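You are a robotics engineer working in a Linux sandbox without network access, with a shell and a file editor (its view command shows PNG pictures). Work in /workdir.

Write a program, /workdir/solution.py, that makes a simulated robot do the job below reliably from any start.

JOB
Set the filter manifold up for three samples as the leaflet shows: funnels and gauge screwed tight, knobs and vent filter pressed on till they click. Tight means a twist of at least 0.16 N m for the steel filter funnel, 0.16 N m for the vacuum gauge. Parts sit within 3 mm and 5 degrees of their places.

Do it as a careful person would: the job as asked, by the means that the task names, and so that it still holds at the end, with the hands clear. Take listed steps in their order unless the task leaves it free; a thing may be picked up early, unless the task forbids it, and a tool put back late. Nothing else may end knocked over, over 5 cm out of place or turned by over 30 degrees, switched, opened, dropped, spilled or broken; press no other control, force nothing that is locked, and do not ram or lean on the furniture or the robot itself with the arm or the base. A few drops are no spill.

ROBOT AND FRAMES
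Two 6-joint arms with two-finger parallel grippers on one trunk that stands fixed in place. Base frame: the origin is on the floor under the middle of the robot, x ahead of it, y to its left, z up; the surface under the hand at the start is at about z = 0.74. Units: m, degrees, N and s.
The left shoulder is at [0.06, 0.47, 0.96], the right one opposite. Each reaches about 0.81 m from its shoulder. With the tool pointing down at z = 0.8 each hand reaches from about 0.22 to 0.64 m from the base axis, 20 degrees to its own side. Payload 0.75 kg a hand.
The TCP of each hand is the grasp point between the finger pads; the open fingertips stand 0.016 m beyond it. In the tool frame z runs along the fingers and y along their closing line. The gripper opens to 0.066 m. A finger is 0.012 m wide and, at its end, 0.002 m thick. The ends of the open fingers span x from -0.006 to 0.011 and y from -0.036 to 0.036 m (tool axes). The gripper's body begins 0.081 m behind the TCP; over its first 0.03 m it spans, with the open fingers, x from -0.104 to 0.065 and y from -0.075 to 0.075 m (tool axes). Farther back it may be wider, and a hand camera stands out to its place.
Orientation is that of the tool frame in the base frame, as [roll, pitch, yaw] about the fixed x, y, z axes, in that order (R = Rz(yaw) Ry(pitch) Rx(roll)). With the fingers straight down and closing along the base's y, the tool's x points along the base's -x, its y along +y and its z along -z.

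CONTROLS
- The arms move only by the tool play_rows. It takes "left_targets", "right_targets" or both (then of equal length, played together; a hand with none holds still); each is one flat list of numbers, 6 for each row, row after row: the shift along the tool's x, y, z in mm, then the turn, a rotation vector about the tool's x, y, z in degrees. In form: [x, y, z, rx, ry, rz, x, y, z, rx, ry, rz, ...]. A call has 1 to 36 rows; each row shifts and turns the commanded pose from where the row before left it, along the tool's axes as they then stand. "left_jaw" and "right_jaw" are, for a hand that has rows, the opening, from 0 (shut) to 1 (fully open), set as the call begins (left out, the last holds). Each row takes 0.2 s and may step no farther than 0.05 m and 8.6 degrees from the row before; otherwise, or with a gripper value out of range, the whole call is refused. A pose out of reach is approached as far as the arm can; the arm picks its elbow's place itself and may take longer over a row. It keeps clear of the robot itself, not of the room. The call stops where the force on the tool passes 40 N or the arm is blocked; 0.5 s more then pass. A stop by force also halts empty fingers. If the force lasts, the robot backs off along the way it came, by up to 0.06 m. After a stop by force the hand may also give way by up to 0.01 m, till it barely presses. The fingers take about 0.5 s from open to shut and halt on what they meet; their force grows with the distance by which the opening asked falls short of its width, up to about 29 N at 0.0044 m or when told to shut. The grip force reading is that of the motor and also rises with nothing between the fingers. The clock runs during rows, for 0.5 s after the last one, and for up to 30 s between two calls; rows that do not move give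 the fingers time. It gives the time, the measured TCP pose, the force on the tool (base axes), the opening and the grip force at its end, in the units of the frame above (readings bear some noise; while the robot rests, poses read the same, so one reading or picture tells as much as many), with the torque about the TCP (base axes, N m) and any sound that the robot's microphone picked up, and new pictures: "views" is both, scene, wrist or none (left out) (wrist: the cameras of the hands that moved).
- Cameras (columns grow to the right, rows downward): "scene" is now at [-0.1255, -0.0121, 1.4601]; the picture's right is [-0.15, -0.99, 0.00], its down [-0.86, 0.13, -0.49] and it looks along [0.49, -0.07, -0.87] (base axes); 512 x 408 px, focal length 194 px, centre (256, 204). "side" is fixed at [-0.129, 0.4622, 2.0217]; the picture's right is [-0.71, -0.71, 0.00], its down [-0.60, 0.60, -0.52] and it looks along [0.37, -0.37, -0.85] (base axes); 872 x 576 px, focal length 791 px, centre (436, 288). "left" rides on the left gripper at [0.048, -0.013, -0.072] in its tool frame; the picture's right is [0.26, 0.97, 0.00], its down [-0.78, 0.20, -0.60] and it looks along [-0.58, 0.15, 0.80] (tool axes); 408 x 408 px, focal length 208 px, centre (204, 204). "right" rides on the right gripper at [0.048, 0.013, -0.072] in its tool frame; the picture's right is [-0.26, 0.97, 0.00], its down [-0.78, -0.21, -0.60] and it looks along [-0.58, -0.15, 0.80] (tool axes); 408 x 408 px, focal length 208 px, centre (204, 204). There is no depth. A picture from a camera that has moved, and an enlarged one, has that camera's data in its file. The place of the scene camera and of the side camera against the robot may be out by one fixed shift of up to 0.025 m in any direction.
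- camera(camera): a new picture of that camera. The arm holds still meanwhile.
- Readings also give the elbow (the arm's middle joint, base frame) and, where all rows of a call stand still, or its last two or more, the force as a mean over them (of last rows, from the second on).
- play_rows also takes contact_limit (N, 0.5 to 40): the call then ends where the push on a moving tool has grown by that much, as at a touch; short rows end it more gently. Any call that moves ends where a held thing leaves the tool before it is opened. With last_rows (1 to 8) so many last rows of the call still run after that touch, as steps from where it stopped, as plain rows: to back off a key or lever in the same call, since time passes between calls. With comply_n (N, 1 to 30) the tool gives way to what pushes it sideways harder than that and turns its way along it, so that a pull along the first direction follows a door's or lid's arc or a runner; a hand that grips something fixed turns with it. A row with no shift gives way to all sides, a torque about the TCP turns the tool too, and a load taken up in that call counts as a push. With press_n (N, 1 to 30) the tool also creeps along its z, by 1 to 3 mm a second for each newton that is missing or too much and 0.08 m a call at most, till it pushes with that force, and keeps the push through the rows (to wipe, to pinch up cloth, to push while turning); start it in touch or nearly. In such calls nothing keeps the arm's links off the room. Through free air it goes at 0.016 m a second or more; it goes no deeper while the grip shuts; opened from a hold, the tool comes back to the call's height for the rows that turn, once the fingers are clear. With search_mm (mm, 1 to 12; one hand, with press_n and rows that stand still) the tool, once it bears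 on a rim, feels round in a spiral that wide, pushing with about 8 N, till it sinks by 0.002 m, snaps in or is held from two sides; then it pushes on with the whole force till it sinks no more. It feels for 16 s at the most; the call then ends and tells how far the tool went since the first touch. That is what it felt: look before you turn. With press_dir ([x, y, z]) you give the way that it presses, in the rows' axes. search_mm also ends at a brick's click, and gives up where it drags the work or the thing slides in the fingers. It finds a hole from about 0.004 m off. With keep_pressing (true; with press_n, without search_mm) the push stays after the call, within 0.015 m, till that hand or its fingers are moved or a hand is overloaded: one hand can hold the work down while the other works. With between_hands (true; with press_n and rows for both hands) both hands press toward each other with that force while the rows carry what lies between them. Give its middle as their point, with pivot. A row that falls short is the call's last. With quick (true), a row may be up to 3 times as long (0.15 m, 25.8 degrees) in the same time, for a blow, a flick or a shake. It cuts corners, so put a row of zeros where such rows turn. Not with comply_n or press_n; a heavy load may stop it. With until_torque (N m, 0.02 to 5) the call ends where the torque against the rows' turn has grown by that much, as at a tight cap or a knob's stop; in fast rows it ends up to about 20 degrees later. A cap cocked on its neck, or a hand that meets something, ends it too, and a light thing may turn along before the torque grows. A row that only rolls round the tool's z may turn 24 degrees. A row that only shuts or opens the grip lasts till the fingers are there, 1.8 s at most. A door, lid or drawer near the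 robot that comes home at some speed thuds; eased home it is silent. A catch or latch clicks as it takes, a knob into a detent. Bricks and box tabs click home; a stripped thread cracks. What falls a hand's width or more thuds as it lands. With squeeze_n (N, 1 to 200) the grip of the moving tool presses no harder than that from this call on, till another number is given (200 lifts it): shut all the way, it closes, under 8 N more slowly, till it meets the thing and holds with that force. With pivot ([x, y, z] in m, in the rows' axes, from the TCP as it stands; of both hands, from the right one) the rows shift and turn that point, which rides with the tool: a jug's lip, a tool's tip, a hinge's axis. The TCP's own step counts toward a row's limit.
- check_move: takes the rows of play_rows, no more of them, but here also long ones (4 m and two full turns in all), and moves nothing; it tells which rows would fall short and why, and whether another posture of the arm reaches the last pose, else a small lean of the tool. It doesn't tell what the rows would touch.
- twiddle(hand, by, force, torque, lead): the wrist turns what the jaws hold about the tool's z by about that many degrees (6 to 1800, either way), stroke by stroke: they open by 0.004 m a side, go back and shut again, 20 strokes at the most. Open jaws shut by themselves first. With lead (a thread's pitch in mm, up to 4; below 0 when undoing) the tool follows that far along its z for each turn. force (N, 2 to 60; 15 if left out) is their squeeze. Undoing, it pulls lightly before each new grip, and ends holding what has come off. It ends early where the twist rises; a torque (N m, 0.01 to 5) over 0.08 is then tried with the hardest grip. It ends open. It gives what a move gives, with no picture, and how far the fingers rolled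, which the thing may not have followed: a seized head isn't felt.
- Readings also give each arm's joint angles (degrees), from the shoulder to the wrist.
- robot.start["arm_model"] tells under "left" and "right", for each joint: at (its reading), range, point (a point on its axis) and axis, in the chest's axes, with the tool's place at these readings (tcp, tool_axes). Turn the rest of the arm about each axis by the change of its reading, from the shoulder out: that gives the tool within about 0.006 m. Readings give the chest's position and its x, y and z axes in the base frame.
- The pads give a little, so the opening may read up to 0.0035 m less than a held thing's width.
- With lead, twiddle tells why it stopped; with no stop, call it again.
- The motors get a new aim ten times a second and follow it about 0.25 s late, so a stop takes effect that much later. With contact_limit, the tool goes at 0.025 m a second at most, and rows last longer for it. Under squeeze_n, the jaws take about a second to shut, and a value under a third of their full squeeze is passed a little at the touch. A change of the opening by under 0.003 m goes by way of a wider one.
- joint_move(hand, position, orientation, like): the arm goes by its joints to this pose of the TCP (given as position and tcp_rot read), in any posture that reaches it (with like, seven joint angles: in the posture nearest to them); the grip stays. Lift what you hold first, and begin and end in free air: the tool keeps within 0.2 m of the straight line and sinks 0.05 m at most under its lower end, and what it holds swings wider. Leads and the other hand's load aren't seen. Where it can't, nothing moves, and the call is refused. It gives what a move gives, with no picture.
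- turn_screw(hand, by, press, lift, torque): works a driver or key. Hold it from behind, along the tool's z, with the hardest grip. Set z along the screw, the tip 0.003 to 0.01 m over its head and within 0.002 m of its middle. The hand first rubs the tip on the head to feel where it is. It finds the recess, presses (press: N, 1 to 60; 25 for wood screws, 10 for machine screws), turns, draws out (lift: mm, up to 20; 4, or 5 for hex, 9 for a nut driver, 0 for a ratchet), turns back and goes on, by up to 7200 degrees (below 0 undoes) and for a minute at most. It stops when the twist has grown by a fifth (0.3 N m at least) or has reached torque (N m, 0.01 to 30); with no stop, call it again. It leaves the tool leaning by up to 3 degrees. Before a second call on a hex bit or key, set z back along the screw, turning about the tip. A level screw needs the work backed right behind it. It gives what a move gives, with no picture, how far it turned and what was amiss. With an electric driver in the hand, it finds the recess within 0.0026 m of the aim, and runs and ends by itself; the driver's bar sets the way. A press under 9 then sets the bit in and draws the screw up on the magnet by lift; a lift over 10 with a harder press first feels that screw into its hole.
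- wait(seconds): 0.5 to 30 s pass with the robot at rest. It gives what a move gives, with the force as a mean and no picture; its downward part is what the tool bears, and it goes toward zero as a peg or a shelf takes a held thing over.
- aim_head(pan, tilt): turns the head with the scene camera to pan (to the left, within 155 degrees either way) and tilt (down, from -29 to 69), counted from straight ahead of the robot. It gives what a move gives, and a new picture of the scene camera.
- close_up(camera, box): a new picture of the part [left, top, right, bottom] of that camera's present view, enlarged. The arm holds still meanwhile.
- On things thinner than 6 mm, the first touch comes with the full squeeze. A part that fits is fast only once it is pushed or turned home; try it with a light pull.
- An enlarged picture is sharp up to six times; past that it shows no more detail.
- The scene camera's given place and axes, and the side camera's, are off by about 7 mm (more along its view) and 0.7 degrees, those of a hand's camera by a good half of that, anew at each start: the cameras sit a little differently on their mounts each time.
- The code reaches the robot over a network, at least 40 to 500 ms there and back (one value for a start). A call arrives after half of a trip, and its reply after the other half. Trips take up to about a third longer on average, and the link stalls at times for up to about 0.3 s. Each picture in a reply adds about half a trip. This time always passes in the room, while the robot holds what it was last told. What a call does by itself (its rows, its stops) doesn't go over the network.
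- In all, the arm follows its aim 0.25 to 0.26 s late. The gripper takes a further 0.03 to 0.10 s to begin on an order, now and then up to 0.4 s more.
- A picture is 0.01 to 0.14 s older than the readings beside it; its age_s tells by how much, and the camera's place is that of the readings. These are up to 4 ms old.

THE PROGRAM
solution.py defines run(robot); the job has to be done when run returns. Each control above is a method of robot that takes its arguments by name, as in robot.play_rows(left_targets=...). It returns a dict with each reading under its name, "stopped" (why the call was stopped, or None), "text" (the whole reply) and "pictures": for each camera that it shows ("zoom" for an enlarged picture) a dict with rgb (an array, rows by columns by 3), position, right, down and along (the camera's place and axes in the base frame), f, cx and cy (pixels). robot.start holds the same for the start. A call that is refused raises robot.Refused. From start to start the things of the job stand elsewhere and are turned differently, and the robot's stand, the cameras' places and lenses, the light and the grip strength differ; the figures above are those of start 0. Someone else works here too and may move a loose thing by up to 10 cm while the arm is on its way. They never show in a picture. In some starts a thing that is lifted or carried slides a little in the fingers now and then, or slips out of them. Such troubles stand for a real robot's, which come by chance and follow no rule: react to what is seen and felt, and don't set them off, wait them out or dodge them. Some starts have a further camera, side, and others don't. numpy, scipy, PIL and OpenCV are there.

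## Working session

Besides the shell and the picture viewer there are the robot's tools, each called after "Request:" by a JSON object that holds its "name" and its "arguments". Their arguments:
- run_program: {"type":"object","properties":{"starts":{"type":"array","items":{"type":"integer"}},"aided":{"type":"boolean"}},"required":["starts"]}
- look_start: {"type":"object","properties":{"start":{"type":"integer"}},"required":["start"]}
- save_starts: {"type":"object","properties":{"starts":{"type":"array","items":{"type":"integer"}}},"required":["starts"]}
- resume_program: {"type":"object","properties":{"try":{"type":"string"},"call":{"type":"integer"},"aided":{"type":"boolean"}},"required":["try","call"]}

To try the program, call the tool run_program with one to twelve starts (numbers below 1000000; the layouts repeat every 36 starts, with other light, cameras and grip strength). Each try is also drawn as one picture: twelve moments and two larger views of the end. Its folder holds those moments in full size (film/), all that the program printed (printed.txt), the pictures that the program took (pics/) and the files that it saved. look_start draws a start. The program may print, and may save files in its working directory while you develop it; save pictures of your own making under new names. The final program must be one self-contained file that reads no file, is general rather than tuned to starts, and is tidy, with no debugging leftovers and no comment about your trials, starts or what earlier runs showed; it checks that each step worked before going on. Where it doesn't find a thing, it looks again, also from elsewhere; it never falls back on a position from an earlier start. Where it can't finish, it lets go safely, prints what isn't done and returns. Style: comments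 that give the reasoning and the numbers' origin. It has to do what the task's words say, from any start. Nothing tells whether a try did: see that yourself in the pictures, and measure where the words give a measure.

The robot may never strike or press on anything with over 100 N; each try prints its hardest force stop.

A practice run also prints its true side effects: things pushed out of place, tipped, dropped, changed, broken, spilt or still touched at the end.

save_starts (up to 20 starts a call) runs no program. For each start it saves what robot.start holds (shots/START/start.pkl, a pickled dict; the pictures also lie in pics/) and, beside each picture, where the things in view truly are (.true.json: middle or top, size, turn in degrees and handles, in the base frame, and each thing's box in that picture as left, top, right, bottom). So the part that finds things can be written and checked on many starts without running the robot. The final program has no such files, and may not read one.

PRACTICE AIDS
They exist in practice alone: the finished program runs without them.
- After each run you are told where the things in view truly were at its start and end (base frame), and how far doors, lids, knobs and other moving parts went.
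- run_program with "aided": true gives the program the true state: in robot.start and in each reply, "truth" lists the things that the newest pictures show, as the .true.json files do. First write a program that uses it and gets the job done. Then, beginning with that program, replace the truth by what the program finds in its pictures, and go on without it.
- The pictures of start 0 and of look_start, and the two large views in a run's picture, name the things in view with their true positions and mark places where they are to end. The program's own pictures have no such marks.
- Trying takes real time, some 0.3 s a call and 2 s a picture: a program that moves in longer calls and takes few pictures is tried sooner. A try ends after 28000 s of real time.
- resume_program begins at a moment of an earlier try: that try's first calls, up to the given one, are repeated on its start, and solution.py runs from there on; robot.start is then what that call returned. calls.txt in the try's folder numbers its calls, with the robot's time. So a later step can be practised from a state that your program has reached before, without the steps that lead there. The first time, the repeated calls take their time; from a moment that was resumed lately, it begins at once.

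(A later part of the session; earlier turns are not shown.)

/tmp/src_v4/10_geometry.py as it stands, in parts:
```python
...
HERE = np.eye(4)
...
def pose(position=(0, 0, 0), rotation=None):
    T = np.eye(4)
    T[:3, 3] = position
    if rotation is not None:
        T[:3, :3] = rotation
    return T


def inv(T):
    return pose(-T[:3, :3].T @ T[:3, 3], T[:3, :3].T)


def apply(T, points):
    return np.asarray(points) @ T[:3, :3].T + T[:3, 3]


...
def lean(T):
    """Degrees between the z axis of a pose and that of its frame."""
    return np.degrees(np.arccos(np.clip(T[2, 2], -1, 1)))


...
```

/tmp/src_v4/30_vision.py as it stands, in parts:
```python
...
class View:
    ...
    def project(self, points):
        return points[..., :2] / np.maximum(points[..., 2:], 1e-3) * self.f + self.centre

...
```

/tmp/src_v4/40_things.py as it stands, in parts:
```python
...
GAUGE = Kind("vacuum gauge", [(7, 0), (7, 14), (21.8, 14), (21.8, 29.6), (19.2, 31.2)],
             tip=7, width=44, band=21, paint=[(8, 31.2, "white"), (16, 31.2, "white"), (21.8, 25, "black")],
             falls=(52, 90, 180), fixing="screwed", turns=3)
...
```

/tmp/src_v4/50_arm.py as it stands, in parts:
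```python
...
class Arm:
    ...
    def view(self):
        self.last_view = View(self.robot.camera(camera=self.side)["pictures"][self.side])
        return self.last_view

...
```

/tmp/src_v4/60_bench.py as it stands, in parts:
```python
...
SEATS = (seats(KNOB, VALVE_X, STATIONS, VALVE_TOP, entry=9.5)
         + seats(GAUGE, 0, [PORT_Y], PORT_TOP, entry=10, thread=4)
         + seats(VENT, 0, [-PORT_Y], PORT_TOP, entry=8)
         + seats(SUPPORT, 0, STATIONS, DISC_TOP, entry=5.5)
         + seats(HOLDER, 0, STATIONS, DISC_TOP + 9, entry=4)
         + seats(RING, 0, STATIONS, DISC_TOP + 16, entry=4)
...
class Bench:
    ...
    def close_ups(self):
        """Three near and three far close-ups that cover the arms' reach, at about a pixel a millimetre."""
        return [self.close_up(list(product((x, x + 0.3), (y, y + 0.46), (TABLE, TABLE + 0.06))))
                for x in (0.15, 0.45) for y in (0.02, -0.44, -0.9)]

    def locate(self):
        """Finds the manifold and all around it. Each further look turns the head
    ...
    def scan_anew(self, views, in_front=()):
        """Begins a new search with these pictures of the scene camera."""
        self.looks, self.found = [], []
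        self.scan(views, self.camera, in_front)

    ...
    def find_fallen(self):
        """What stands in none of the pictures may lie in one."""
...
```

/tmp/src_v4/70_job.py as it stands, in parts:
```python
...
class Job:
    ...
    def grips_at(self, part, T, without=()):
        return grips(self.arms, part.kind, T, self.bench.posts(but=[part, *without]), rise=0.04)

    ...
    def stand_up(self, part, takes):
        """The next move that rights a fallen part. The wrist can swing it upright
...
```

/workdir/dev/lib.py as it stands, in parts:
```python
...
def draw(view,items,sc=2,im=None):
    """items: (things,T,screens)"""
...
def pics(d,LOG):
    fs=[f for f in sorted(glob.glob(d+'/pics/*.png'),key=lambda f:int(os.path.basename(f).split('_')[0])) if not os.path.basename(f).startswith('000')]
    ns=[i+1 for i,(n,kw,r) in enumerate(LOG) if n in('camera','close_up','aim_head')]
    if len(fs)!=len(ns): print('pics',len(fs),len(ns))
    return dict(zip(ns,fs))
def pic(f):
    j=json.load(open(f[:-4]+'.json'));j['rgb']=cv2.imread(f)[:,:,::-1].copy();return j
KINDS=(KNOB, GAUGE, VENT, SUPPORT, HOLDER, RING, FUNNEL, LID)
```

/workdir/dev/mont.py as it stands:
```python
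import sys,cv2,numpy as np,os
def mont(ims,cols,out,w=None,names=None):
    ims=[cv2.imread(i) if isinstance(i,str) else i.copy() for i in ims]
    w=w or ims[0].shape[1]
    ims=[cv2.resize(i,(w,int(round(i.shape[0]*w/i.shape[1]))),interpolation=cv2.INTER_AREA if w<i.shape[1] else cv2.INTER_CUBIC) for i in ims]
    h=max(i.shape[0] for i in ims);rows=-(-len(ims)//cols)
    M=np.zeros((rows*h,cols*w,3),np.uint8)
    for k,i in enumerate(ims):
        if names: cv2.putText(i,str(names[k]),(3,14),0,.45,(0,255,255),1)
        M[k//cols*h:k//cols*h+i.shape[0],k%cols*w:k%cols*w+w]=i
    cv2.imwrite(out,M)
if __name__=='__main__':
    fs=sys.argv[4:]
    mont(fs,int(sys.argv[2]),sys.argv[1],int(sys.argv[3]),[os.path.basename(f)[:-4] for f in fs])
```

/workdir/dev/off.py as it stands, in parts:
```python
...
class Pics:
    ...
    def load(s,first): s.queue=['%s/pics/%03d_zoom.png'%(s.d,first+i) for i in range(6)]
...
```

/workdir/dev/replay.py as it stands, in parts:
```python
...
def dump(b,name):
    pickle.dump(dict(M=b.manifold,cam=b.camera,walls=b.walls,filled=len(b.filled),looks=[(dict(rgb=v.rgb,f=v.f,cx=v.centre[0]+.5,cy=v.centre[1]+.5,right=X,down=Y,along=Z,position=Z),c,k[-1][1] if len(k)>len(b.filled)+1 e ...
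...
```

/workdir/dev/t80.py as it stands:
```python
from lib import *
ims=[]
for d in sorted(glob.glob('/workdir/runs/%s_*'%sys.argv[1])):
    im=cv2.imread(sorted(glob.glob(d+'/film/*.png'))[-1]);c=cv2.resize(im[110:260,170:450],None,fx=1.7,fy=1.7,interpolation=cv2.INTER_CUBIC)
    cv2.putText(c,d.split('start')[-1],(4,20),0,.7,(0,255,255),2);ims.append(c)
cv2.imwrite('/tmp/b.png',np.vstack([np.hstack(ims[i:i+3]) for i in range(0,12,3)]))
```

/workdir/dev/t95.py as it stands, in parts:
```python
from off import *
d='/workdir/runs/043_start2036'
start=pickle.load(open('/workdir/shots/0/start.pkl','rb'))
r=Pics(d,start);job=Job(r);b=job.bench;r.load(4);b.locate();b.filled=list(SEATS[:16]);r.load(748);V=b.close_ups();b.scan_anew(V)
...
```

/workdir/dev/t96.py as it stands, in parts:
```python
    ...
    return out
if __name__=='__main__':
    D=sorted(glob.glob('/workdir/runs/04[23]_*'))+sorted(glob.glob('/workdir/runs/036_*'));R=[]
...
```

Request:
{"name": "run_program", "arguments": {"starts": [2036,2038,2039,2040,2041,2042,2043,2044,2045,2046,2047,2048]}}

```text
start 2036: the program ran to its end; ended at 1418 s after 593 calls; force stops 0; side effects: none; picture: runs/044_start2036/film.png
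truly, at the start (base frame, m): steel filter support middle [0.276, 0.327, 0.746], turned 64.0 degrees; green membrane holder middle [0.452, 0.432, 0.745], turned -124.0 degrees; red seal ring middle [0.602, -0.385, 0.745], turned 81.0 degrees; funnel lid middle [0.465, -0.391, 0.753], turned 155.0 degrees; steel filter support middle [0.319, -0.14, 0.746], turned 44.0 degrees; green membrane holder middle [0.557, 0.088, 0.745], turned 19.0 degrees; red seal ring middle [0.382, -0.559, 0.745], turned -38.0 degrees; funnel lid middle [0.303, -0.406, 0.753], turned 9.0 degrees; steel filter support middle [0.288, 0.051, 0.746], turned -12.0 degrees; green membrane holder middle [0.493, 0.186, 0.745], turned 20.0 degrees; red seal ring middle [0.504, -0.505, 0.745], turned 153.0 degrees; funnel lid middle [0.641, -0.548, 0.753], turned 151.0 degrees; steel filter funnel middle [0.671, 0.203, 0.786], turned 40.0 degrees; yellow valve knob middle [0.562, -0.248, 0.749], turned 162.0 degrees; steel filter funnel middle [0.378, 0.207, 0.786], turned 55.0 degrees; yellow valve knob middle [0.575, -0.663, 0.749], turned 149.0 degrees
truly, at the end (base frame, m): steel filter support middle [0.435, -0.195, 0.813], turned 51.0 degrees; green membrane holder middle [0.436, -0.004, 0.821], turned 158.0 degrees; red seal ring middle [0.435, -0.195, 0.828], turned -98.0 degrees; funnel lid middle [0.435, -0.005, 0.897], turned 170.0 degrees; steel filter support middle [0.435, -0.004, 0.813], turned 105.0 degrees; green membrane holder middle [0.435, -0.195, 0.821], turned 20.0 degrees; red seal ring middle [0.435, -0.004, 0.828], turned 41.0 degrees; funnel lid middle [0.435, -0.1, 0.897], turned -5.0 degrees; steel filter support middle [0.435, -0.1, 0.813], turned -102.0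 degrees; red seal ring middle [0.435, -0.1, 0.828], turned 153.0 degrees; funnel lid middle [0.434, -0.195, 0.897], turned -168.0 degrees; steel filter funnel middle [0.435, -0.195, 0.844], turned 9.0 degrees; yellow valve knob middle [0.379, -0.195, 0.789], turned 117.0 degrees; steel filter funnel middle [0.435, -0.1, 0.844], turned -16.0 degrees; yellow valve knob middle [0.379, -0.1, 0.789], turned -12.0 degrees; steel filter funnel middle [0.435, -0.005, 0.844], turned 15.0 degrees
Setback: the left hand was stopped: stopped in row 11 (left hand): the held thing left the tool; the commanded pose is now the measured one.
The manifold is set up for three samples.

start 2038: the program ran to its end; ended at 1672 s after 662 calls; force stops 0; side effects: none; picture: runs/044_start2038/film.png
truly, at the start (base frame, m): steel filter support middle [0.568, -0.059, 0.746], turned 47.0 degrees; green membrane holder middle [0.281, -0.075, 0.745], turned 127.0 degrees; red seal ring middle [0.291, -0.26, 0.745], turned -176.0 degrees; funnel lid middle [0.466, -0.547, 0.753], turned -95.0 degrees; steel filter support middle [0.304, 0.124, 0.746], turned -70.0 degrees; green membrane holder middle [0.402, 0.32, 0.745], turned -165.0 degrees; red seal ring middle [0.375, -0.476, 0.745], turned 104.0 degrees; funnel lid middle [0.318, -0.639, 0.753], turned -179.0 degrees; steel filter support middle [0.322, 0.21, 0.746], turned -111.0 degrees; green membrane holder middle [0.397, 0.172, 0.745], turned 65.0 degrees; red seal ring middle [0.305, -0.462, 0.745], turned 92.0 degrees; funnel lid middle [0.606, -0.626, 0.753], turned 71.0 degrees; steel filter funnel middle [0.405, 0.053, 0.786], turned -9.0 degrees; yellow valve knob middle [0.306, -0.395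, 0.749], turned 109.0 degrees; steel filter funnel middle [0.527, 0.159, 0.786], turned 82.0 degrees; yellow valve knob middle [0.349, -0.56, 0.749], turned 159.0 degrees
truly, at the end (base frame, m): steel filter support middle [0.434, -0.295, 0.813], turned -28.0 degrees; green membrane holder middle [0.436, -0.105, 0.821], turned 161.0 degrees; red seal ring middle [0.435, -0.2, 0.828], turned 169.0 degrees; funnel lid middle [0.434, -0.295, 0.897], turned -79.0 degrees; steel filter support middle [0.435, -0.105, 0.813], turned -39.0 degrees; green membrane holder middle [0.434, -0.295, 0.821], turned 122.0 degrees; red seal ring middle [0.435, -0.294, 0.828], turned -60.0 degrees; funnel lid middle [0.434, -0.2, 0.897], turned -149.0 degrees; steel filter support middle [0.435, -0.2, 0.813], turned 90.0 degrees; green membrane holder middle [0.435, -0.2, 0.821], turned -159.0 degrees; red seal ring middle [0.436, -0.105, 0.828], turned 153.0 degrees; funnel lid middle [0.435, -0.105, 0.897], turned 87.0 degrees; steel filter funnel middle [0.435, -0.105, 0.844], turned -82.0 degrees; yellow valve knob middle [0.379, -0.295, 0.789], turned 20.0 degrees; steel filter funnel middle [0.435, -0.295, 0.844], turned 67.0 degrees; yellow valve knob middle [0.379, -0.105, 0.789], turned -65.0 degrees
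Setback: the right hand was stopped: stopped in row 15 (right hand): the held thing left the tool; the commanded pose is now the measured one.
Setback: the left hand was stopped: stopped in row 13 (left hand): the held thing left the tool; the commanded pose is now the measured one.
Setback: the right hand was stopped: stopped in row 10 (right hand): the held thing left the tool; the commanded pose is now the measured one.
The manifold is set up for three samples.

start 2039: the program ran to its end; ended at 1474 s after 592 calls; force stops 0; side effects: none; picture: runs/044_start2039/film.png
truly, at the start (base frame, m): steel filter support middle [0.521, 0.147, 0.746], turned -162.0 degrees; green membrane holder middle [0.342, 0.042, 0.745], turned -48.0 degrees; red seal ring middle [0.396, -0.498, 0.745], turned 127.0 degrees; funnel lid middle [0.52, -0.603, 0.753], turned 23.0 degrees; steel filter support middle [0.367, 0.337, 0.746], turned -160.0 degrees; green membrane holder middle [0.472, 0.072, 0.745], turned 97.0 degrees; red seal ring middle [0.326, -0.731, 0.745], turned -121.0 degrees; funnel lid middle [0.625, -0.331, 0.753], turned 9.0 degrees; steel filter support middle [0.63, 0.175, 0.746], turned 150.0 degrees; green membrane holder middle [0.521, 0.224, 0.745], turned 53.0 degrees; red seal ring middle [0.691, -0.431, 0.745], turned -177.0 degrees; funnel lid middle [0.621, -0.583, 0.753], turned -41.0 degrees; steel filter funnel middle [0.626, 0.292, 0.786], turned -48.0 degrees; yellow valve knob middle [0.32, -0.578, 0.749], turned -90.0 degrees; steel filter funnel middle [0.335, -0.114, 0.786], turned 102.0 degrees; yellow valve knob middle [0.371, -0.272, 0.749], turned -84.0 degrees
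truly, at the end (base frame, m): steel filter support middle [0.485, -0.2, 0.813], turned -146.0 degrees; green membrane holder middle [0.486, -0.104, 0.821], turned -153.0 degrees; red seal ring middle [0.486, -0.105, 0.828], turned -172.0 degrees; funnel lid middle [0.486, -0.105, 0.897], turned 39.0 degrees; steel filter support middle [0.486, -0.105, 0.813], turned -114.0 degrees; green membrane holder middle [0.485, -0.294, 0.821], turned 83.0 degrees; red seal ring middle [0.485, -0.2, 0.828], turned -75.0 degrees; funnel lid middle [0.485, -0.295, 0.897], turned 40.0 degrees; steel filter support middle [0.485, -0.295, 0.813], turned 136.0 degrees; green membrane holder middle [0.485, -0.2, 0.821], turned -51.0 degrees; red seal ring middle [0.485, -0.294, 0.828], turned -117.0 degrees; funnel lid middle [0.486, -0.2, 0.897], turned -25.0 degrees; steel filter funnel middle [0.485, -0.2, 0.844], turned -108.0 degrees; yellow valve knob middle [0.429, -0.105, 0.789], turned 104.0 degrees; steel filter funnel middle [0.485, -0.105, 0.844], turned 43.0 degrees; yellow valve knob middle [0.429, -0.295, 0.789], turned -84.0 degrees
The manifold is set up for three samples.

start 2040: the program ran to its end; ended at 1585 s after 666 calls; force stops 0; side effects: none; picture: runs/044_start2040/film.png
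truly, at the start (base frame, m): steel filter support middle [0.309, -0.126, 0.746], turned 88.0 degrees; green membrane holder middle [0.38, 0.082, 0.745], turned 27.0 degrees; red seal ring middle [0.698, -0.497, 0.745], turned 118.0 degrees; funnel lid middle [0.48, -0.483, 0.753], turned 29.0 degrees; steel filter support middle [0.283, -0.044, 0.746], turned 58.0 degrees; green membrane holder middle [0.583, -0.005, 0.745], turned 56.0 degrees; red seal ring middle [0.423, -0.609, 0.745], turned -42.0 degrees; funnel lid middle [0.582, -0.327, 0.753], turned -105.0 degrees; steel filter support middle [0.347, 0.229, 0.746], turned 133.0 degrees; green membrane holder middle [0.512, 0.306, 0.745], turned -21.0 degrees; red seal ring middle [0.337, -0.559, 0.745], turned 159.0 degrees; funnel lid middle [0.623, -0.713, 0.753], turned -140.0 degrees; steel filter funnel middle [0.514, 0.199, 0.786], turned -4.0 degrees; yellow valve knob middle [0.301, -0.338, 0.749], turned -34.0 degrees; steel filter funnel middle [0.482, 0.106, 0.786], turned -147.0 degrees; yellow valve knob middle [0.325, -0.404, 0.749], turned 79.0 degrees
truly, at the end (base frame, m): steel filter support middle [0.435, -0.201, 0.813], turned 85.0 degrees; green membrane holder middle [0.435, -0.105, 0.821], turned 26.0 degrees; red seal ring middle [0.435, -0.296, 0.828], turned 177.0 degrees; funnel lid middle [0.436, -0.105, 0.897], turned 151.0 degrees; steel filter support middle [0.435, -0.105, 0.813], turned 58.0 degrees; green membrane holder middle [0.435, -0.295, 0.821], turned -6.0 degrees; red seal ring middle [0.435, -0.105, 0.828], turned 47.0 degrees; funnel lid middle [0.436, -0.199, 0.897], turned -60.0 degrees; steel filter support middle [0.435, -0.295, 0.813], turned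 177.0 degrees; green membrane holder middle [0.435, -0.201, 0.821], turned -141.0 degrees; red seal ring middle [0.436, -0.2, 0.828], turned 174.0 degrees; funnel lid middle [0.435, -0.295, 0.897], turned -57.0 degrees; steel filter funnel middle [0.435, -0.2, 0.844], turned -20.0 degrees; yellow valve knob middle [0.379, -0.2, 0.789], turned -64.0 degrees; steel filter funnel middle [0.435, -0.295, 0.844], turned -101.0 degrees; yellow valve knob middle [0.379, -0.105, 0.789], turned -117.0 degrees
Setback: the right hand was stopped: stopped in row 10 (right hand): the held thing left the tool; the commanded pose is now the measured one.
Setback: the right hand was stopped: stopped in row 10 (right hand): the held thing left the tool; the commanded pose is now the measured one.
Setback: the membrane holder does not sit right.
Setback: the funnel is not where it was.
Setback: the right hand was stopped: stopped in row 12 (right hand): the held thing left the tool; the commanded pose is now the measured one.
Setback: the right hand was stopped: stopped in row 10 (right hand): the held thing left the tool; the commanded pose is now the measured one.
The manifold is set up for three samples.

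start 2041: the program ran to its end; ended at 1384 s after 584 calls; force stops 0; side effects: none; picture: runs/044_start2041/film.png
truly, at the start (base frame, m): steel filter support middle [0.278, -0.164, 0.746], turned 79.0 degrees; green membrane holder middle [0.292, 0.042, 0.745], turned -48.0 degrees; red seal ring middle [0.346, -0.523, 0.745], turned 10.0 degrees; funnel lid middle [0.306, -0.42, 0.753], turned -155.0 degrees; steel filter support middle [0.566, 0.039, 0.746], turned 109.0 degrees; green membrane holder middle [0.369, 0.268, 0.745], turned -52.0 degrees; red seal ring middle [0.257, -0.324, 0.745], turned 141.0 degrees; funnel lid middle [0.478, -0.594, 0.753], turned -131.0 degrees; steel filter support middle [0.243, 0.253, 0.746], turned 97.0 degrees; green membrane holder middle [0.369, 0.175, 0.745], turned -17.0 degrees; red seal ring middle [0.299, -0.246, 0.745], turned -13.0 degrees; funnel lid middle [0.277, -0.61, 0.753], turned -21.0 degrees; steel filter funnel middle [0.664, 0.294, 0.786], turned -132.0 degrees; yellow valve knob middle [0.289, -0.536, 0.749], turned 65.0 degrees; steel filter funnel middle [0.472, 0.174, 0.786], turned 121.0 degrees; yellow valve knob middle [0.668, -0.416, 0.749], turned 10.0 degrees
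truly, at the end (base frame, m): steel filter support middle [0.435, -0.005, 0.813], turned 19.0 degrees; green membrane holder middle [0.434, -0.1, 0.821], turned -153.0 degrees; red seal ring middle [0.434, -0.1, 0.828], turned 25.0 degrees; funnel lid middle [0.435, -0.195, 0.897], turned -170.0 degrees; steel filter support middle [0.435, -0.195, 0.813], turned -145.0 degrees; green membrane holder middle [0.435, -0.005, 0.821], turned -111.0 degrees; red seal ring middle [0.434, -0.195, 0.828], turned -128.0 degrees; funnel lid middle [0.435, -0.005, 0.897], turned -86.0 degrees; steel filter support middle [0.435, -0.1, 0.813], turned -173.0 degrees; green membrane holder middle [0.435, -0.195, 0.821], turned 90.0 degrees; funnel lid middle [0.435, -0.1, 0.897], turned 9.0 degrees; steel filter funnel middle [0.435, -0.195, 0.844], turned -161.0 degrees; yellow valve knob middle [0.379, -0.1, 0.789], turned -159.0 degrees; steel filter funnel middle [0.435, -0.005, 0.844], turned 151.0 degrees; yellow valve knob middle [0.379, -0.195, 0.789], turned 10.0 degrees; steel filter funnel middle [0.435, -0.1, 0.844], turned 79.0 degrees
Setback: the filter support has slipped.
Setback: the funnel is not where it was.
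The manifold is set up for three samples.

start 2042: the program ran to its end; ended at 1557 s after 612 calls; force stops 0; side effects: none; picture: runs/044_start2042/film.png
truly, at the start (base frame, m): steel filter support middle [0.372, -0.185, 0.746], turned -173.0 degrees; green membrane holder middle [0.55, 0.109, 0.745], turned 64.0 degrees; red seal ring middle [0.333, -0.714, 0.745], turned 51.0 degrees; funnel lid middle [0.606, -0.271, 0.753], turned 84.0 degrees; steel filter support middle [0.342, 0.081, 0.746], turned -67.0 degrees; green membrane holder middle [0.624, 0.327, 0.745], turned 168.0 degrees; red seal ring middle [0.357, -0.491, 0.745], turned 138.0 degrees; funnel lid middle [0.449, -0.738, 0.753], turned -21.0 degrees; steel filter support middle [0.317, 0.18, 0.746], turned 102.0 degrees; green membrane holder middle [0.412, 0.33, 0.745], turned -86.0 degrees; red seal ring middle [0.539, -0.491, 0.745], turned 29.0 degrees; funnel lid middle [0.63, -0.641, 0.753], turned -26.0 degrees; steel filter funnel middle [0.348, -0.072, 0.786], turned 105.0 degrees; yellow valve knob middle [0.652, -0.481, 0.749], turned -99.0 degrees; steel filter funnel middle [0.629, -0.041, 0.786], turned -7.0 degrees; yellow valve knob middle [0.331, -0.287, 0.749], turned 99.0 degrees
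truly, at the end (base frame, m): steel filter support middle [0.485, -0.105, 0.813], turned -83.0 degrees; green membrane holder middle [0.485, -0.296, 0.821], turned -86.0 degrees; red seal ring middle [0.485, -0.201, 0.828], turned 96.0 degrees; funnel lid middle [0.485, -0.2, 0.897], turned -21.0 degrees; steel filter support middle [0.485, -0.2, 0.813], turned -127.0 degrees; green membrane holder middle [0.485, -0.104, 0.821], turned 153.0 degrees; red seal ring middle [0.485, -0.105, 0.828], turned -162.0 degrees; funnel lid middle [0.485, -0.105, 0.897], turned -6.0 degrees; steel filter support middle [0.485, -0.295, 0.813], turned 117.0 degrees; green membrane holder middle [0.485, -0.2, 0.821], turned -160.0 degrees; red seal ring middle [0.485, -0.295, 0.828], turned 149.0 degrees; funnel lid middle [0.485, -0.295, 0.897], turned -11.0 degrees; steel filter funnel middle [0.485, -0.105, 0.844], turned 46.0 degrees; yellow valve knob middle [0.429, -0.2, 0.789], turned -99.0 degrees; steel filter funnel middle [0.485, -0.295, 0.844], turned 23.0 degrees; yellow valve knob middle [0.429, -0.105, 0.789], turned 68.0 degrees
Setback: the vent filter is not where it was.
The manifold is set up for three samples.

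start 2043: the program ran to its end; ended at 1244 s after 317 calls; force stops 0; side effects: none; picture: runs/044_start2043/film.png
truly, at the start (base frame, m): steel filter support middle [0.333, 0.029, 0.746], turned 105.0 degrees; green membrane holder middle [0.466, 0.345, 0.745], turned -87.0 degrees; red seal ring middle [0.674, -0.636, 0.745], turned -10.0 degrees; funnel lid middle [0.763, -0.453, 0.753], turned -178.0 degrees; steel filter support middle [0.364, -0.198, 0.746], turned -77.0 degrees; green membrane holder middle [0.719, 0.207, 0.745], turned -171.0 degrees; red seal ring middle [0.471, -0.58, 0.745], turned 67.0 degrees; funnel lid middle [0.304, -0.418, 0.753], turned -32.0 degrees; steel filter support middle [0.496, 0.183, 0.746], turned -4.0 degrees; green membrane holder middle [0.383, 0.344, 0.745], turned -155.0 degrees; red seal ring middle [0.49, -0.722, 0.745], turned -61.0 degrees; funnel lid middle [0.624, -0.348, 0.753], turned -35.0 degrees; steel filter funnel middle [0.488, 0.071, 0.786], turned -128.0 degrees; yellow valve knob middle [0.393, -0.578, 0.749], turned -64.0 degrees; steel filter funnel middle [0.404, 0.194, 0.786], turned 115.0 degrees; yellow valve knob middle [0.348, -0.347, 0.749], turned -132.0 degrees
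truly, at the end (base frame, m): steel filter support middle [0.333, 0.029, 0.746], turned 105.0 degrees; green membrane holder middle [0.466, 0.345, 0.745], turned -87.0 degrees; red seal ring middle [0.674, -0.636, 0.745], turned -10.0 degrees; funnel lid middle [0.763, -0.453, 0.753], turned -178.0 degrees; steel filter support middle [0.364, -0.198, 0.746], turned -77.0 degrees; green membrane holder middle [0.719, 0.207, 0.745], turned -171.0 degrees; red seal ring middle [0.471, -0.58, 0.745], turned 67.0 degrees; funnel lid middle [0.304, -0.418, 0.753], turned -32.0 degrees; steel filter support middle [0.496, 0.183, 0.746], turned -4.0 degrees; green membrane holder middle [0.383, 0.344, 0.745], turned -155.0 degrees; red seal ring middle [0.49, -0.722, 0.745], turned -61.0 degrees; funnel lid middle [0.624, -0.348, 0.753], turned -35.0 degrees; steel filter funnel middle [0.488, 0.071, 0.786], turned -128.0 degrees; yellow valve knob middle [0.429, -0.105, 0.789], turned 131.0 degrees; steel filter funnel middle [0.404, 0.194, 0.786], turned 115.0 degrees; yellow valve knob middle [0.429, -0.295, 0.789], turned -162.0 degrees
Setback: the right hand was stopped: stopped in row 12 (right hand): the held thing left the tool; the commanded pose is now the measured one.
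Setback: no vacuum gauge is in sight and in reach.
Setback: no vacuum gauge is in sight and in reach.
Setback: no vacuum gauge is in sight and in reach.
Setback: no vacuum gauge is in sight and in reach.
Setback: no vacuum gauge is in sight and in reach.
Setback: no vacuum gauge is in sight and in reach.
Setback: no vacuum gauge is in sight and in reach.
Setback: no vacuum gauge is in sight and in reach.
Setback: no vacuum gauge is in sight and in reach.
Giving up: the vacuum gauge could not be fitted.
Not fitted: 1 x vacuum gauge, 1 x vent filter, 3 x filter support, 3 x membrane holder, 3 x seal ring, 3 x funnel, 3 x funnel lid

start 2044: the program ran to its end; ended at 1475 s after 566 calls; force stops 0; side effects: none; picture: runs/044_start2044/film.png
truly, at the start (base frame, m): steel filter support middle [0.248, 0.024, 0.746], turned 120.0 degrees; green membrane holder middle [0.404, 0.39, 0.745], turned 50.0 degrees; red seal ring middle [0.26, -0.172, 0.745], turned -72.0 degrees; funnel lid middle [0.52, -0.381, 0.753], turned -68.0 degrees; steel filter support middle [0.428, 0.109, 0.746], turned -100.0 degrees; green membrane holder middle [0.305, 0.149, 0.745], turned -53.0 degrees; red seal ring middle [0.304, -0.574, 0.745], turned 23.0 degrees; funnel lid middle [0.29, -0.444, 0.753], turned 150.0 degrees; steel filter support middle [0.307, 0.226, 0.746], turned -14.0 degrees; green membrane holder middle [0.518, 0.144, 0.745], turned -19.0 degrees; red seal ring middle [0.416, -0.416, 0.745], turned 80.0 degrees; funnel lid middle [0.518, -0.703, 0.753], turned -128.0 degrees; steel filter funnel middle [0.621, 0.186, 0.786], turned -43.0 degrees; yellow valve knob middle [0.554, -0.292, 0.749], turned 15.0 degrees; steel filter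 funnel middle [0.288, 0.336, 0.786], turned -77.0 degrees; yellow valve knob middle [0.202, -0.285, 0.749], turned -155.0 degrees
truly, at the end (base frame, m): steel filter support middle [0.385, -0.149, 0.813], turned -60.0 degrees; green membrane holder middle [0.385, -0.054, 0.821], turned -11.0 degrees; red seal ring middle [0.384, -0.245, 0.828], turned -27.0 degrees; funnel lid middle [0.384, -0.245, 0.897], turned -24.0 degrees; steel filter support middle [0.385, -0.055, 0.813], turned -71.0 degrees; green membrane holder middle [0.385, -0.149, 0.821], turned -129.0 degrees; red seal ring middle [0.385, -0.055, 0.828], turned 113.0 degrees; funnel lid middle [0.384, -0.151, 0.897], turned 149.0 degrees; steel filter support middle [0.385, -0.244, 0.813], turned 151.0 degrees; green membrane holder middle [0.385, -0.244, 0.821], turned 130.0 degrees; red seal ring middle [0.384, -0.149, 0.828], turned 155.0 degrees; funnel lid middle [0.384, -0.056, 0.897], turned -98.0 degrees; steel filter funnel middle [0.385, -0.245, 0.844], turned -88.0 degrees; yellow valve knob middle [0.329, -0.245, 0.789], turned -61.0 degrees; steel filter funnel middle [0.385, -0.15, 0.844], turned -167.0 degrees; yellow valve knob middle [0.329, -0.15, 0.789], turned 41.0 degrees
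The manifold is set up for three samples.

start 2045: the program ran to its end; ended at 1284 s after 522 calls; force stops 0; side effects: none; picture: runs/044_start2045/film.png
truly, at the start (base frame, m): steel filter support middle [0.367, 0.035, 0.746], turned -78.0 degrees; green membrane holder middle [0.269, -0.176, 0.745], turned 70.0 degrees; red seal ring middle [0.473, -0.544, 0.745], turned 76.0 degrees; funnel lid middle [0.243, -0.311, 0.753], turned -11.0 degrees; steel filter support middle [0.331, 0.206, 0.746], turned -167.0 degrees; green membrane holder middle [0.308, 0.13, 0.745], turned -84.0 degrees; red seal ring middle [0.513, -0.628, 0.745], turned 92.0 degrees; funnel lid middle [0.348, -0.616, 0.753], turned -4.0 degrees; steel filter support middle [0.501, 0.209, 0.746], turned -169.0 degrees; green membrane holder middle [0.234, 0.098, 0.745], turned 80.0 degrees; red seal ring middle [0.213, -0.72, 0.745], turned -117.0 degrees; funnel lid middle [0.255, -0.58, 0.753], turned 101.0 degrees; steel filter funnel middle [0.512, -0.228, 0.786], turned 32.0 degrees; yellow valve knob middle [0.213, -0.468, 0.749], turned 55.0 degrees; steel filter funnel middle [0.388, 0.317, 0.786], turned 175.0 degrees; yellow valve knob middle [0.366, -0.51, 0.749], turned 33.0 degrees
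truly, at the end (base frame, m): steel filter support middle [0.385, -0.155, 0.813], turned -123.0 degrees; green membrane holder middle [0.385, -0.155, 0.821], turned 130.0 degrees; red seal ring middle [0.386, -0.345, 0.828], turned -180.0 degrees; funnel lid middle [0.385, -0.345, 0.897], turned 168.0 degrees; steel filter support middle [0.385, -0.345, 0.813], turned -92.0 degrees; green membrane holder middle [0.386, -0.344, 0.821], turned 155.0 degrees; red seal ring middle [0.386, -0.25, 0.828], turned 107.0 degrees; funnel lid middle [0.385, -0.155, 0.897], turned 25.0 degrees; steel filter support middle [0.385, -0.25, 0.813], turned 175.0 degrees; green membrane holder middle [0.385, -0.25, 0.821], turned -85.0 degrees; red seal ring middle [0.385, -0.155, 0.828], turned 3.0 degrees; funnel lid middle [0.385, -0.25, 0.897], turned 147.0 degrees; steel filter funnel middle [0.385, -0.155, 0.844], turned -118.0 degrees; yellow valve knob middle [0.329, -0.25, 0.789], turned -141.0 degrees; steel filter funnel middle [0.385, -0.25, 0.844], turned 129.0 degrees; yellow valve knob middle [0.329, -0.155, 0.789], turned -27.0 degrees
The manifold is set up for three samples.

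start 2046: the program ran to its end; ended at 1463 s after 569 calls; force stops 0; side effects: none; picture: runs/044_start2046/film.png
truly, at the start (base frame, m): steel filter support middle [0.562, 0.001, 0.746], turned -74.0 degrees; green membrane holder middle [0.24, -0.068, 0.745], turned -28.0 degrees; red seal ring middle [0.522, -0.518, 0.745], turned 61.0 degrees; funnel lid middle [0.538, -0.289, 0.753], turned 103.0 degrees; steel filter support middle [0.268, 0.148, 0.746], turned -36.0 degrees; green membrane holder middle [0.242, -0.271, 0.745], turned -143.0 degrees; red seal ring middle [0.386, -0.812, 0.745], turned -80.0 degrees; funnel lid middle [0.528, -0.405, 0.753], turned 134.0 degrees; steel filter support middle [0.522, 0.125, 0.746], turned 84.0 degrees; green membrane holder middle [0.287, 0.227, 0.745], turned -115.0 degrees; red seal ring middle [0.309, -0.743, 0.745], turned 132.0 degrees; funnel lid middle [0.335, -0.617, 0.753], turned -24.0 degrees; steel filter funnel middle [0.356, 0.066, 0.786], turned 45.0 degrees; yellow valve knob middle [0.421, -0.556, 0.749], turned 55.0 degrees; steel filter funnel middle [0.403, 0.162, 0.786], turned -127.0 degrees; yellow valve knob middle [0.223, -0.458, 0.749], turned -18.0 degrees
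truly, at the end (base frame, m): steel filter support middle [0.385, -0.345, 0.813], turned 16.0 degrees; green membrane holder middle [0.384, -0.156, 0.821], turned -133.0 degrees; red seal ring middle [0.385, -0.344, 0.828], turned 151.0 degrees; funnel lid middle [0.385, -0.345, 0.897], turned -47.0 degrees; steel filter support middle [0.385, -0.155, 0.813], turned -81.0 degrees; green membrane holder middle [0.385, -0.25, 0.821], turned 66.0 degrees; red seal ring middle [0.385, -0.155, 0.828], turned 17.0 degrees; funnel lid middle [0.385, -0.25, 0.897], turned -92.0 degrees; steel filter support middle [0.385, -0.25, 0.813], turned -156.0 degrees; green membrane holder middle [0.385, -0.345, 0.821], turned 5.0 degrees; red seal ring middle [0.385, -0.25, 0.828], turned 165.0 degrees; funnel lid middle [0.385, -0.154, 0.897], turned 6.0 degrees; steel filter funnel middle [0.385, -0.155, 0.844], turned -14.0 degrees; yellow valve knob middle [0.329, -0.155, 0.789], turned -113.0 degrees; steel filter funnel middle [0.385, -0.25, 0.844], turned -159.0 degrees; yellow valve knob middle [0.329, -0.345, 0.789], turned 161.0 degrees
Setback: the funnel is not where it was.
Setback: no funnel is in sight and in reach.
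The manifold is set up for three samples.

start 2047: the program ran to its end; ended at 1337 s after 572 calls; force stops 0; side effects: none; picture: runs/044_start2047/film.png
truly, at the start (base frame, m): steel filter support middle [0.44, 0.088, 0.746], turned 164.0 degrees; green membrane holder middle [0.568, -0.146, 0.745], turned -178.0 degrees; red seal ring middle [0.609, -0.64, 0.745], turned -176.0 degrees; funnel lid middle [0.561, -0.359, 0.753], turned -107.0 degrees; steel filter support middle [0.29, -0.093, 0.746], turned -24.0 degrees; green membrane holder middle [0.331, 0.069, 0.745], turned 3.0 degrees; red seal ring middle [0.298, -0.388, 0.745], turned -112.0 degrees; funnel lid middle [0.511, -0.554, 0.753], turned -35.0 degrees; steel filter support middle [0.378, 0.305, 0.746], turned -34.0 degrees; green membrane holder middle [0.462, 0.3, 0.745], turned -58.0 degrees; red seal ring middle [0.369, -0.521, 0.745], turned 78.0 degrees; funnel lid middle [0.252, -0.616, 0.753], turned 163.0 degrees; steel filter funnel middle [0.486, 0.22, 0.786], turned 96.0 degrees; yellow valve knob middle [0.401, -0.676, 0.749], turned 96.0 degrees; steel filter funnel middle [0.602, 0.118, 0.786], turned 83.0 degrees; yellow valve knob middle [0.248, -0.278, 0.749], turned -72.0 degrees
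truly, at the end (base frame, m): steel filter support middle [0.435, -0.295, 0.813], turned 89.0 degrees; green membrane holder middle [0.435, -0.2, 0.821], turned 137.0 degrees; red seal ring middle [0.435, -0.104, 0.828], turned -101.0 degrees; funnel lid middle [0.435, -0.295, 0.897], turned 28.0 degrees; steel filter support middle [0.435, -0.105, 0.813], turned 51.0 degrees; green membrane holder middle [0.435, -0.105, 0.821], turned 34.0 degrees; red seal ring middle [0.436, -0.295, 0.828], turned 9.0 degrees; funnel lid middle [0.435, -0.105, 0.897], turned -20.0 degrees; steel filter support middle [0.436, -0.2, 0.813], turned 147.0 degrees; green membrane holder middle [0.435, -0.294, 0.821], turned -31.0 degrees; red seal ring middle [0.435, -0.2, 0.828], turned 93.0 degrees; funnel lid middle [0.434, -0.2, 0.897], turned -32.0 degrees; steel filter funnel middle [0.435, -0.105, 0.844], turned -4.0 degrees; yellow valve knob middle [0.379, -0.2, 0.789], turned 171.0 degrees; steel filter funnel middle [0.435, -0.295, 0.844], turned 84.0 degrees; yellow valve knob middle [0.379, -0.295, 0.789], turned 122.0 degrees
Setback: the left hand was stopped: stopped in row 10 (left hand): the held thing left the tool; the commanded pose is now the measured one.
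The manifold is set up for three samples.

start 2048: the program ran to its end; ended at 1531 s after 610 calls; force stops 0; side effects: none; picture: runs/044_start2048/film.png
truly, at the start (base frame, m): steel filter support middle [0.31, 0.079, 0.746], turned -78.0 degrees; green membrane holder middle [0.573, 0.285, 0.745], turned -137.0 degrees; red seal ring middle [0.59, -0.54, 0.745], turned -61.0 degrees; funnel lid middle [0.673, -0.634, 0.753], turned 133.0 degrees; steel filter support middle [0.383, 0.164, 0.746], turned -33.0 degrees; green membrane holder middle [0.36, 0.302, 0.745], turned -171.0 degrees; red seal ring middle [0.477, -0.701, 0.745], turned -50.0 degrees; funnel lid middle [0.362, -0.559, 0.753], turned 91.0 degrees; steel filter support middle [0.33, -0.159, 0.746], turned 26.0 degrees; green membrane holder middle [0.566, 0.206, 0.745], turned 50.0 degrees; red seal ring middle [0.608, -0.464, 0.745], turned 163.0 degrees; funnel lid middle [0.361, -0.457, 0.753], turned -39.0 degrees; steel filter funnel middle [0.643, -0.17, 0.786], turned 9.0 degrees; yellow valve knob middle [0.547, -0.604, 0.749], turned -129.0 degrees; steel filter funnel middle [0.483, 0.108, 0.786], turned 45.0 degrees; yellow valve knob middle [0.429, -0.629, 0.749], turned -69.0 degrees
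truly, at the end (base frame, m): steel filter support middle [0.485, -0.25, 0.813], turned -138.0 degrees; green membrane holder middle [0.486, -0.25, 0.821], turned 162.0 degrees; red seal ring middle [0.485, -0.249, 0.828], turned 14.0 degrees; funnel lid middle [0.486, -0.345, 0.897], turned 148.0 degrees; steel filter support middle [0.486, -0.345, 0.813], turned -34.0 degrees; green membrane holder middle [0.485, -0.155, 0.821], turned 159.0 degrees; red seal ring middle [0.485, -0.154, 0.828], turned 48.0 degrees; funnel lid middle [0.486, -0.155, 0.897], turned 104.0 degrees; steel filter support middle [0.485, -0.155, 0.813], turned -80.0 degrees; green membrane holder middle [0.486, -0.345, 0.821], turned -106.0 degrees; red seal ring middle [0.486, -0.345, 0.828], turned 133.0 degrees; funnel lid middle [0.486, -0.25, 0.897], turned -25.0 degrees; steel filter funnel middle [0.485, -0.25, 0.844], turned 22.0 degrees; yellow valve knob middle [0.429, -0.25, 0.789], turned 61.0 degrees; steel filter funnel middle [0.485, -0.155, 0.844], turned 8.0 degrees; yellow valve knob middle [0.429, -0.155, 0.789], turned -41.0 degrees
Setback: the valve knob is not where it was.
Setback: the right hand was stopped: stopped in row 13 (right hand): the held thing left the tool; the commanded pose is now the measured one.
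Setback: the left hand was stopped: stopped in row 13 (left hand): the held thing left the tool; the commanded pose is now the measured one.
The manifold is set up for three samples.
```

```bash
cd /workdir/dev; python t80.py 044; (timeout 800 python t81.py 044 > /tmp/t81_044.txt 2>&1 &); cd ../runs/044_start2043; ls pics | grep png | sort -n | tail -30 | tr '\n' ' '; ls pics | grep png | sort -n | head -14 | tr '\n' ' '; python - <<'E'
import cv2,numpy as np,glob,os
fs=sorted(glob.glob('pics/*.png'),key=lambda f:int(os.path.basename(f).split('_')[0]))
z=[f for f in fs if 'zoom' in f][-6:]
ims=[cv2.resize(cv2.imread(f),(520,420)) for f in z]
cv2.imwrite('/tmp/a.png',np.vstack([np.hstack(ims[3:]),np.hstack(ims[:3])]))
E
```

```text
303_right.png 305_right.png 308_zoom.png 309_zoom.png 310_zoom.png 311_zoom.png 312_zoom.png 313_zoom.png 315_right.png 317_right.png 319_right.png 321_right.png 325_left.png 327_left.png 330_right.png 332_right.png 334_zoom.png 335_zoom.png 337_zoom.png 338_zoom.png 339_zoom.png 340_zoom.png 342_right.png 344_right.png 346_right.png 348_right.png 351_left.png 354_left.png 357_right.png 359_right.png 000_left.png 000_right.png 000_scene.png 000_side.png 003_scene.png 004_zoom.png 005_zoom.png 006_zoom.png 007_zoom.png 008_zoom.png 009_zoom.png 012_left.png 017_right.png 020_right.png 
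```

View /tmp/a.png

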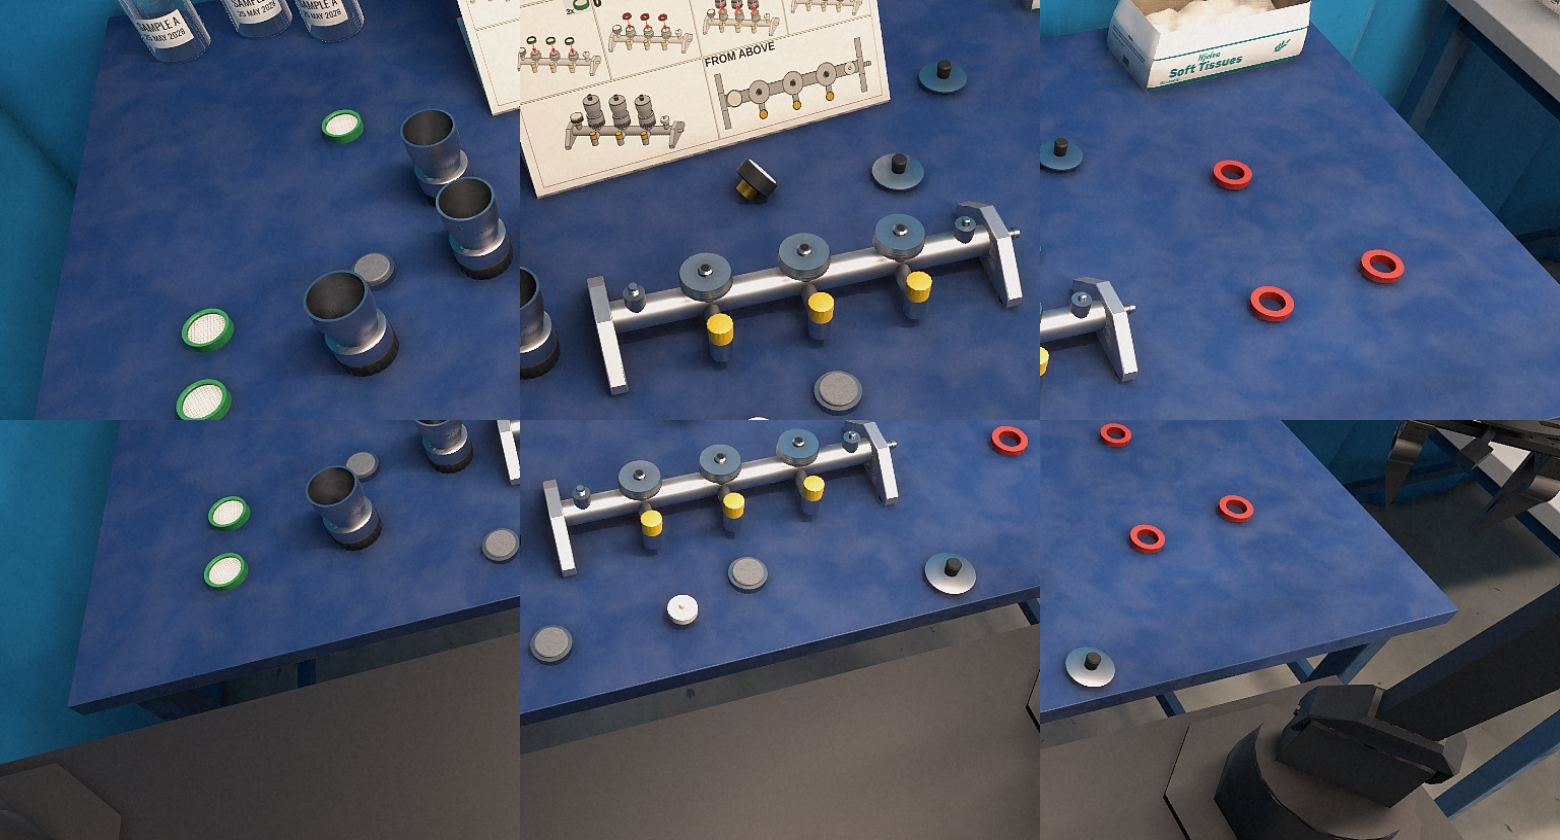

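View /tmp/b.png

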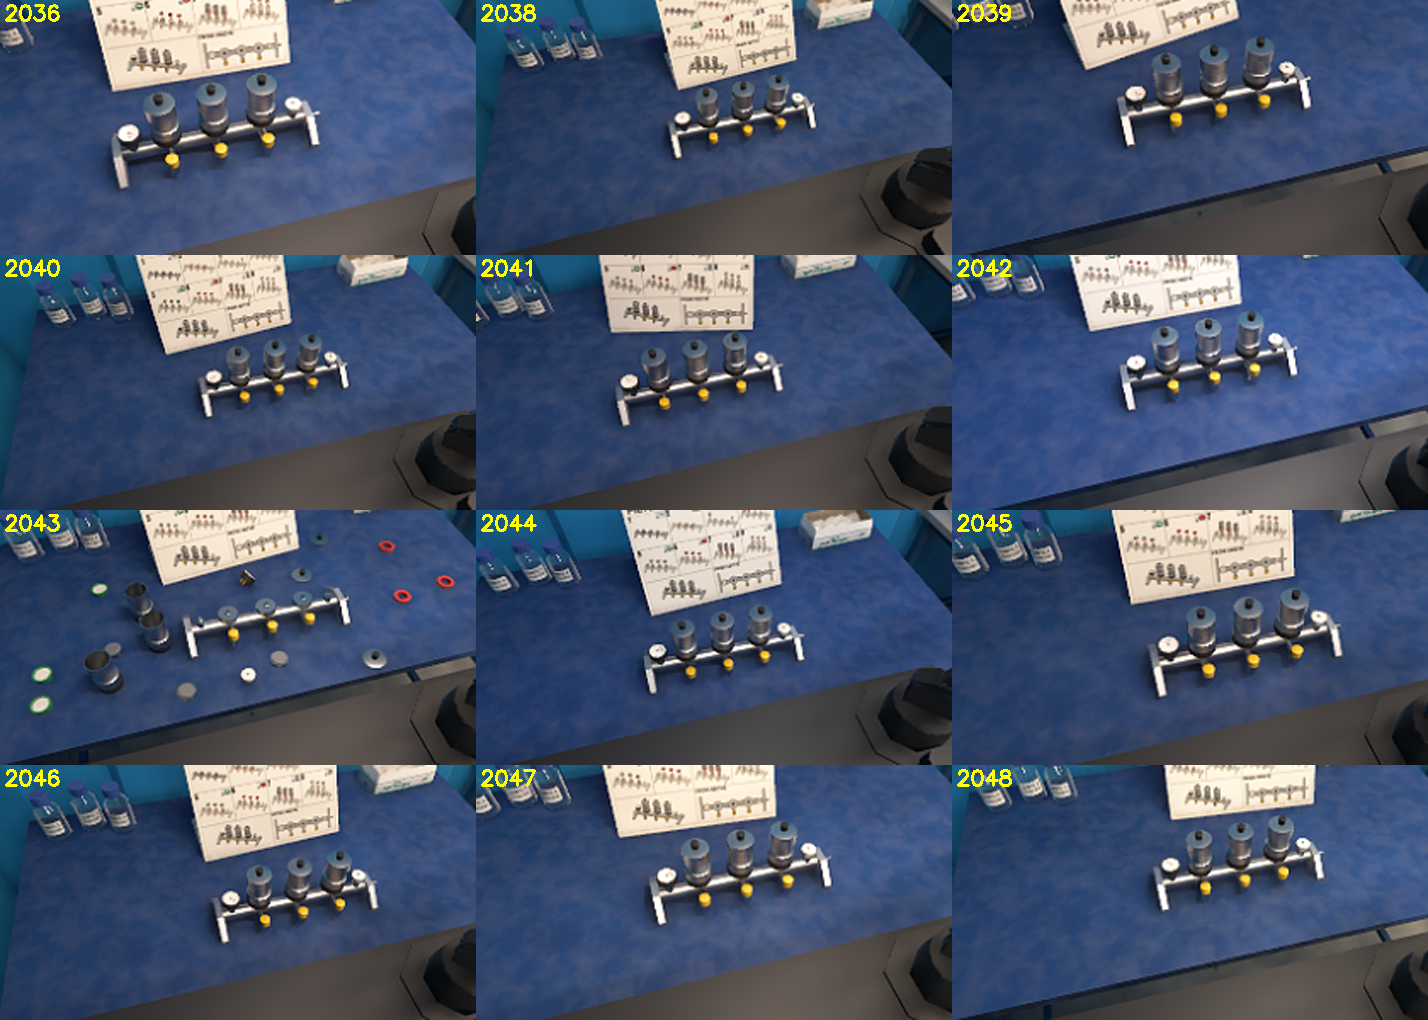

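```bash
cd /workdir/dev; cat > t99.py <<'E'
from lib import *
def setup(d,filled,k=-1):
    d='/workdir/runs/'+d
    fs=sorted(glob.glob(d+'/pics/*.png'),key=lambda f:int(os.path.basename(f).split('_')[0]))
    z=[f for f in fs if 'zoom' in f];z=z[:6]+(z[6*k:]+z)[:6];sc=[f for f in fs if 'scene' in f][1]
    class R:
        start=pickle.load(open('/workdir/shots/0/start.pkl','rb'))
        aim_head=lambda **k:dict(pictures=dict(scene=pic(sc)))
        close_up=lambda **k:dict(pictures=dict(zoom=pic(z.pop(0))))
    job=Job(R);b=job.bench;b.locate();b.filled=list(SEATS[:filled]);V=b.close_ups();b.scan_anew(V);b.find_fallen()
    for a in job.arms: a.errors[:2]=b.manifold[:2,3]-(np.round((b.manifold[0,3]-.035)/.05)*.05+.035,np.round(b.manifold[1,3]/.05)*.05)
    return job,V
if __name__=='__main__':
    job,V=setup('044_start2043',3);b=job.bench
    S=sorted([s for s in b.found if s.kind is GAUGE],key=lambda s:-s.score)[:5]
    for s in S: print(round(s.score,2),apply(s.pose,GAUGE.middle),s.pose[:3,2],round(lean(s.pose)))
    for p in [p for p in b.loose if p.kind is GAUGE]:
        G=job.grips_at(p,p.pose);print([(g.arm.side[0],g.tilt,g.yaw,round(g.cost,1)) for g in G])
        if G: print(job.stand_up(p,G))
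    pickle.dump(dict(M=b.manifold,edge=b.edge,walls=b.walls,e=job.left.errors,loose=[(KINDS.index(p.kind),p.pose) for p in b.loose]),open('/tmp/c2043.pkl','wb'))
    if S:
        s=S[0];u,v=(s.view.project(apply(inv(s.camera)@s.pose,GAUGE.middle))*4).astype(int)
        cv2.imwrite('/tmp/a.png',draw(s.view,[([(GAUGE.shape,HERE)],inv(s.camera)@s.pose,[])],4)[max(v-150,0):v+150,max(u-200,0):u+200])
E
timeout 300 python t99.py
```

```text
0.54 [ 0.644  -0.1993  0.7585] [ 0.3654 -0.7468  0.5557] 56
0.5 [ 0.6397 -0.2036  0.7584] [ 0.2883 -0.7565  0.587 ] 54
0.49 [ 0.6448 -0.1992  0.7578] [ 0.3773 -0.737   0.5608] 56
0.49 [ 0.6383 -0.2022  0.7583] [ 0.3506 -0.7557  0.5532] 56
0.35 [ 0.6396 -0.2062  0.7618] [-0.6165  0.7425 -0.2618] 105
[]
```

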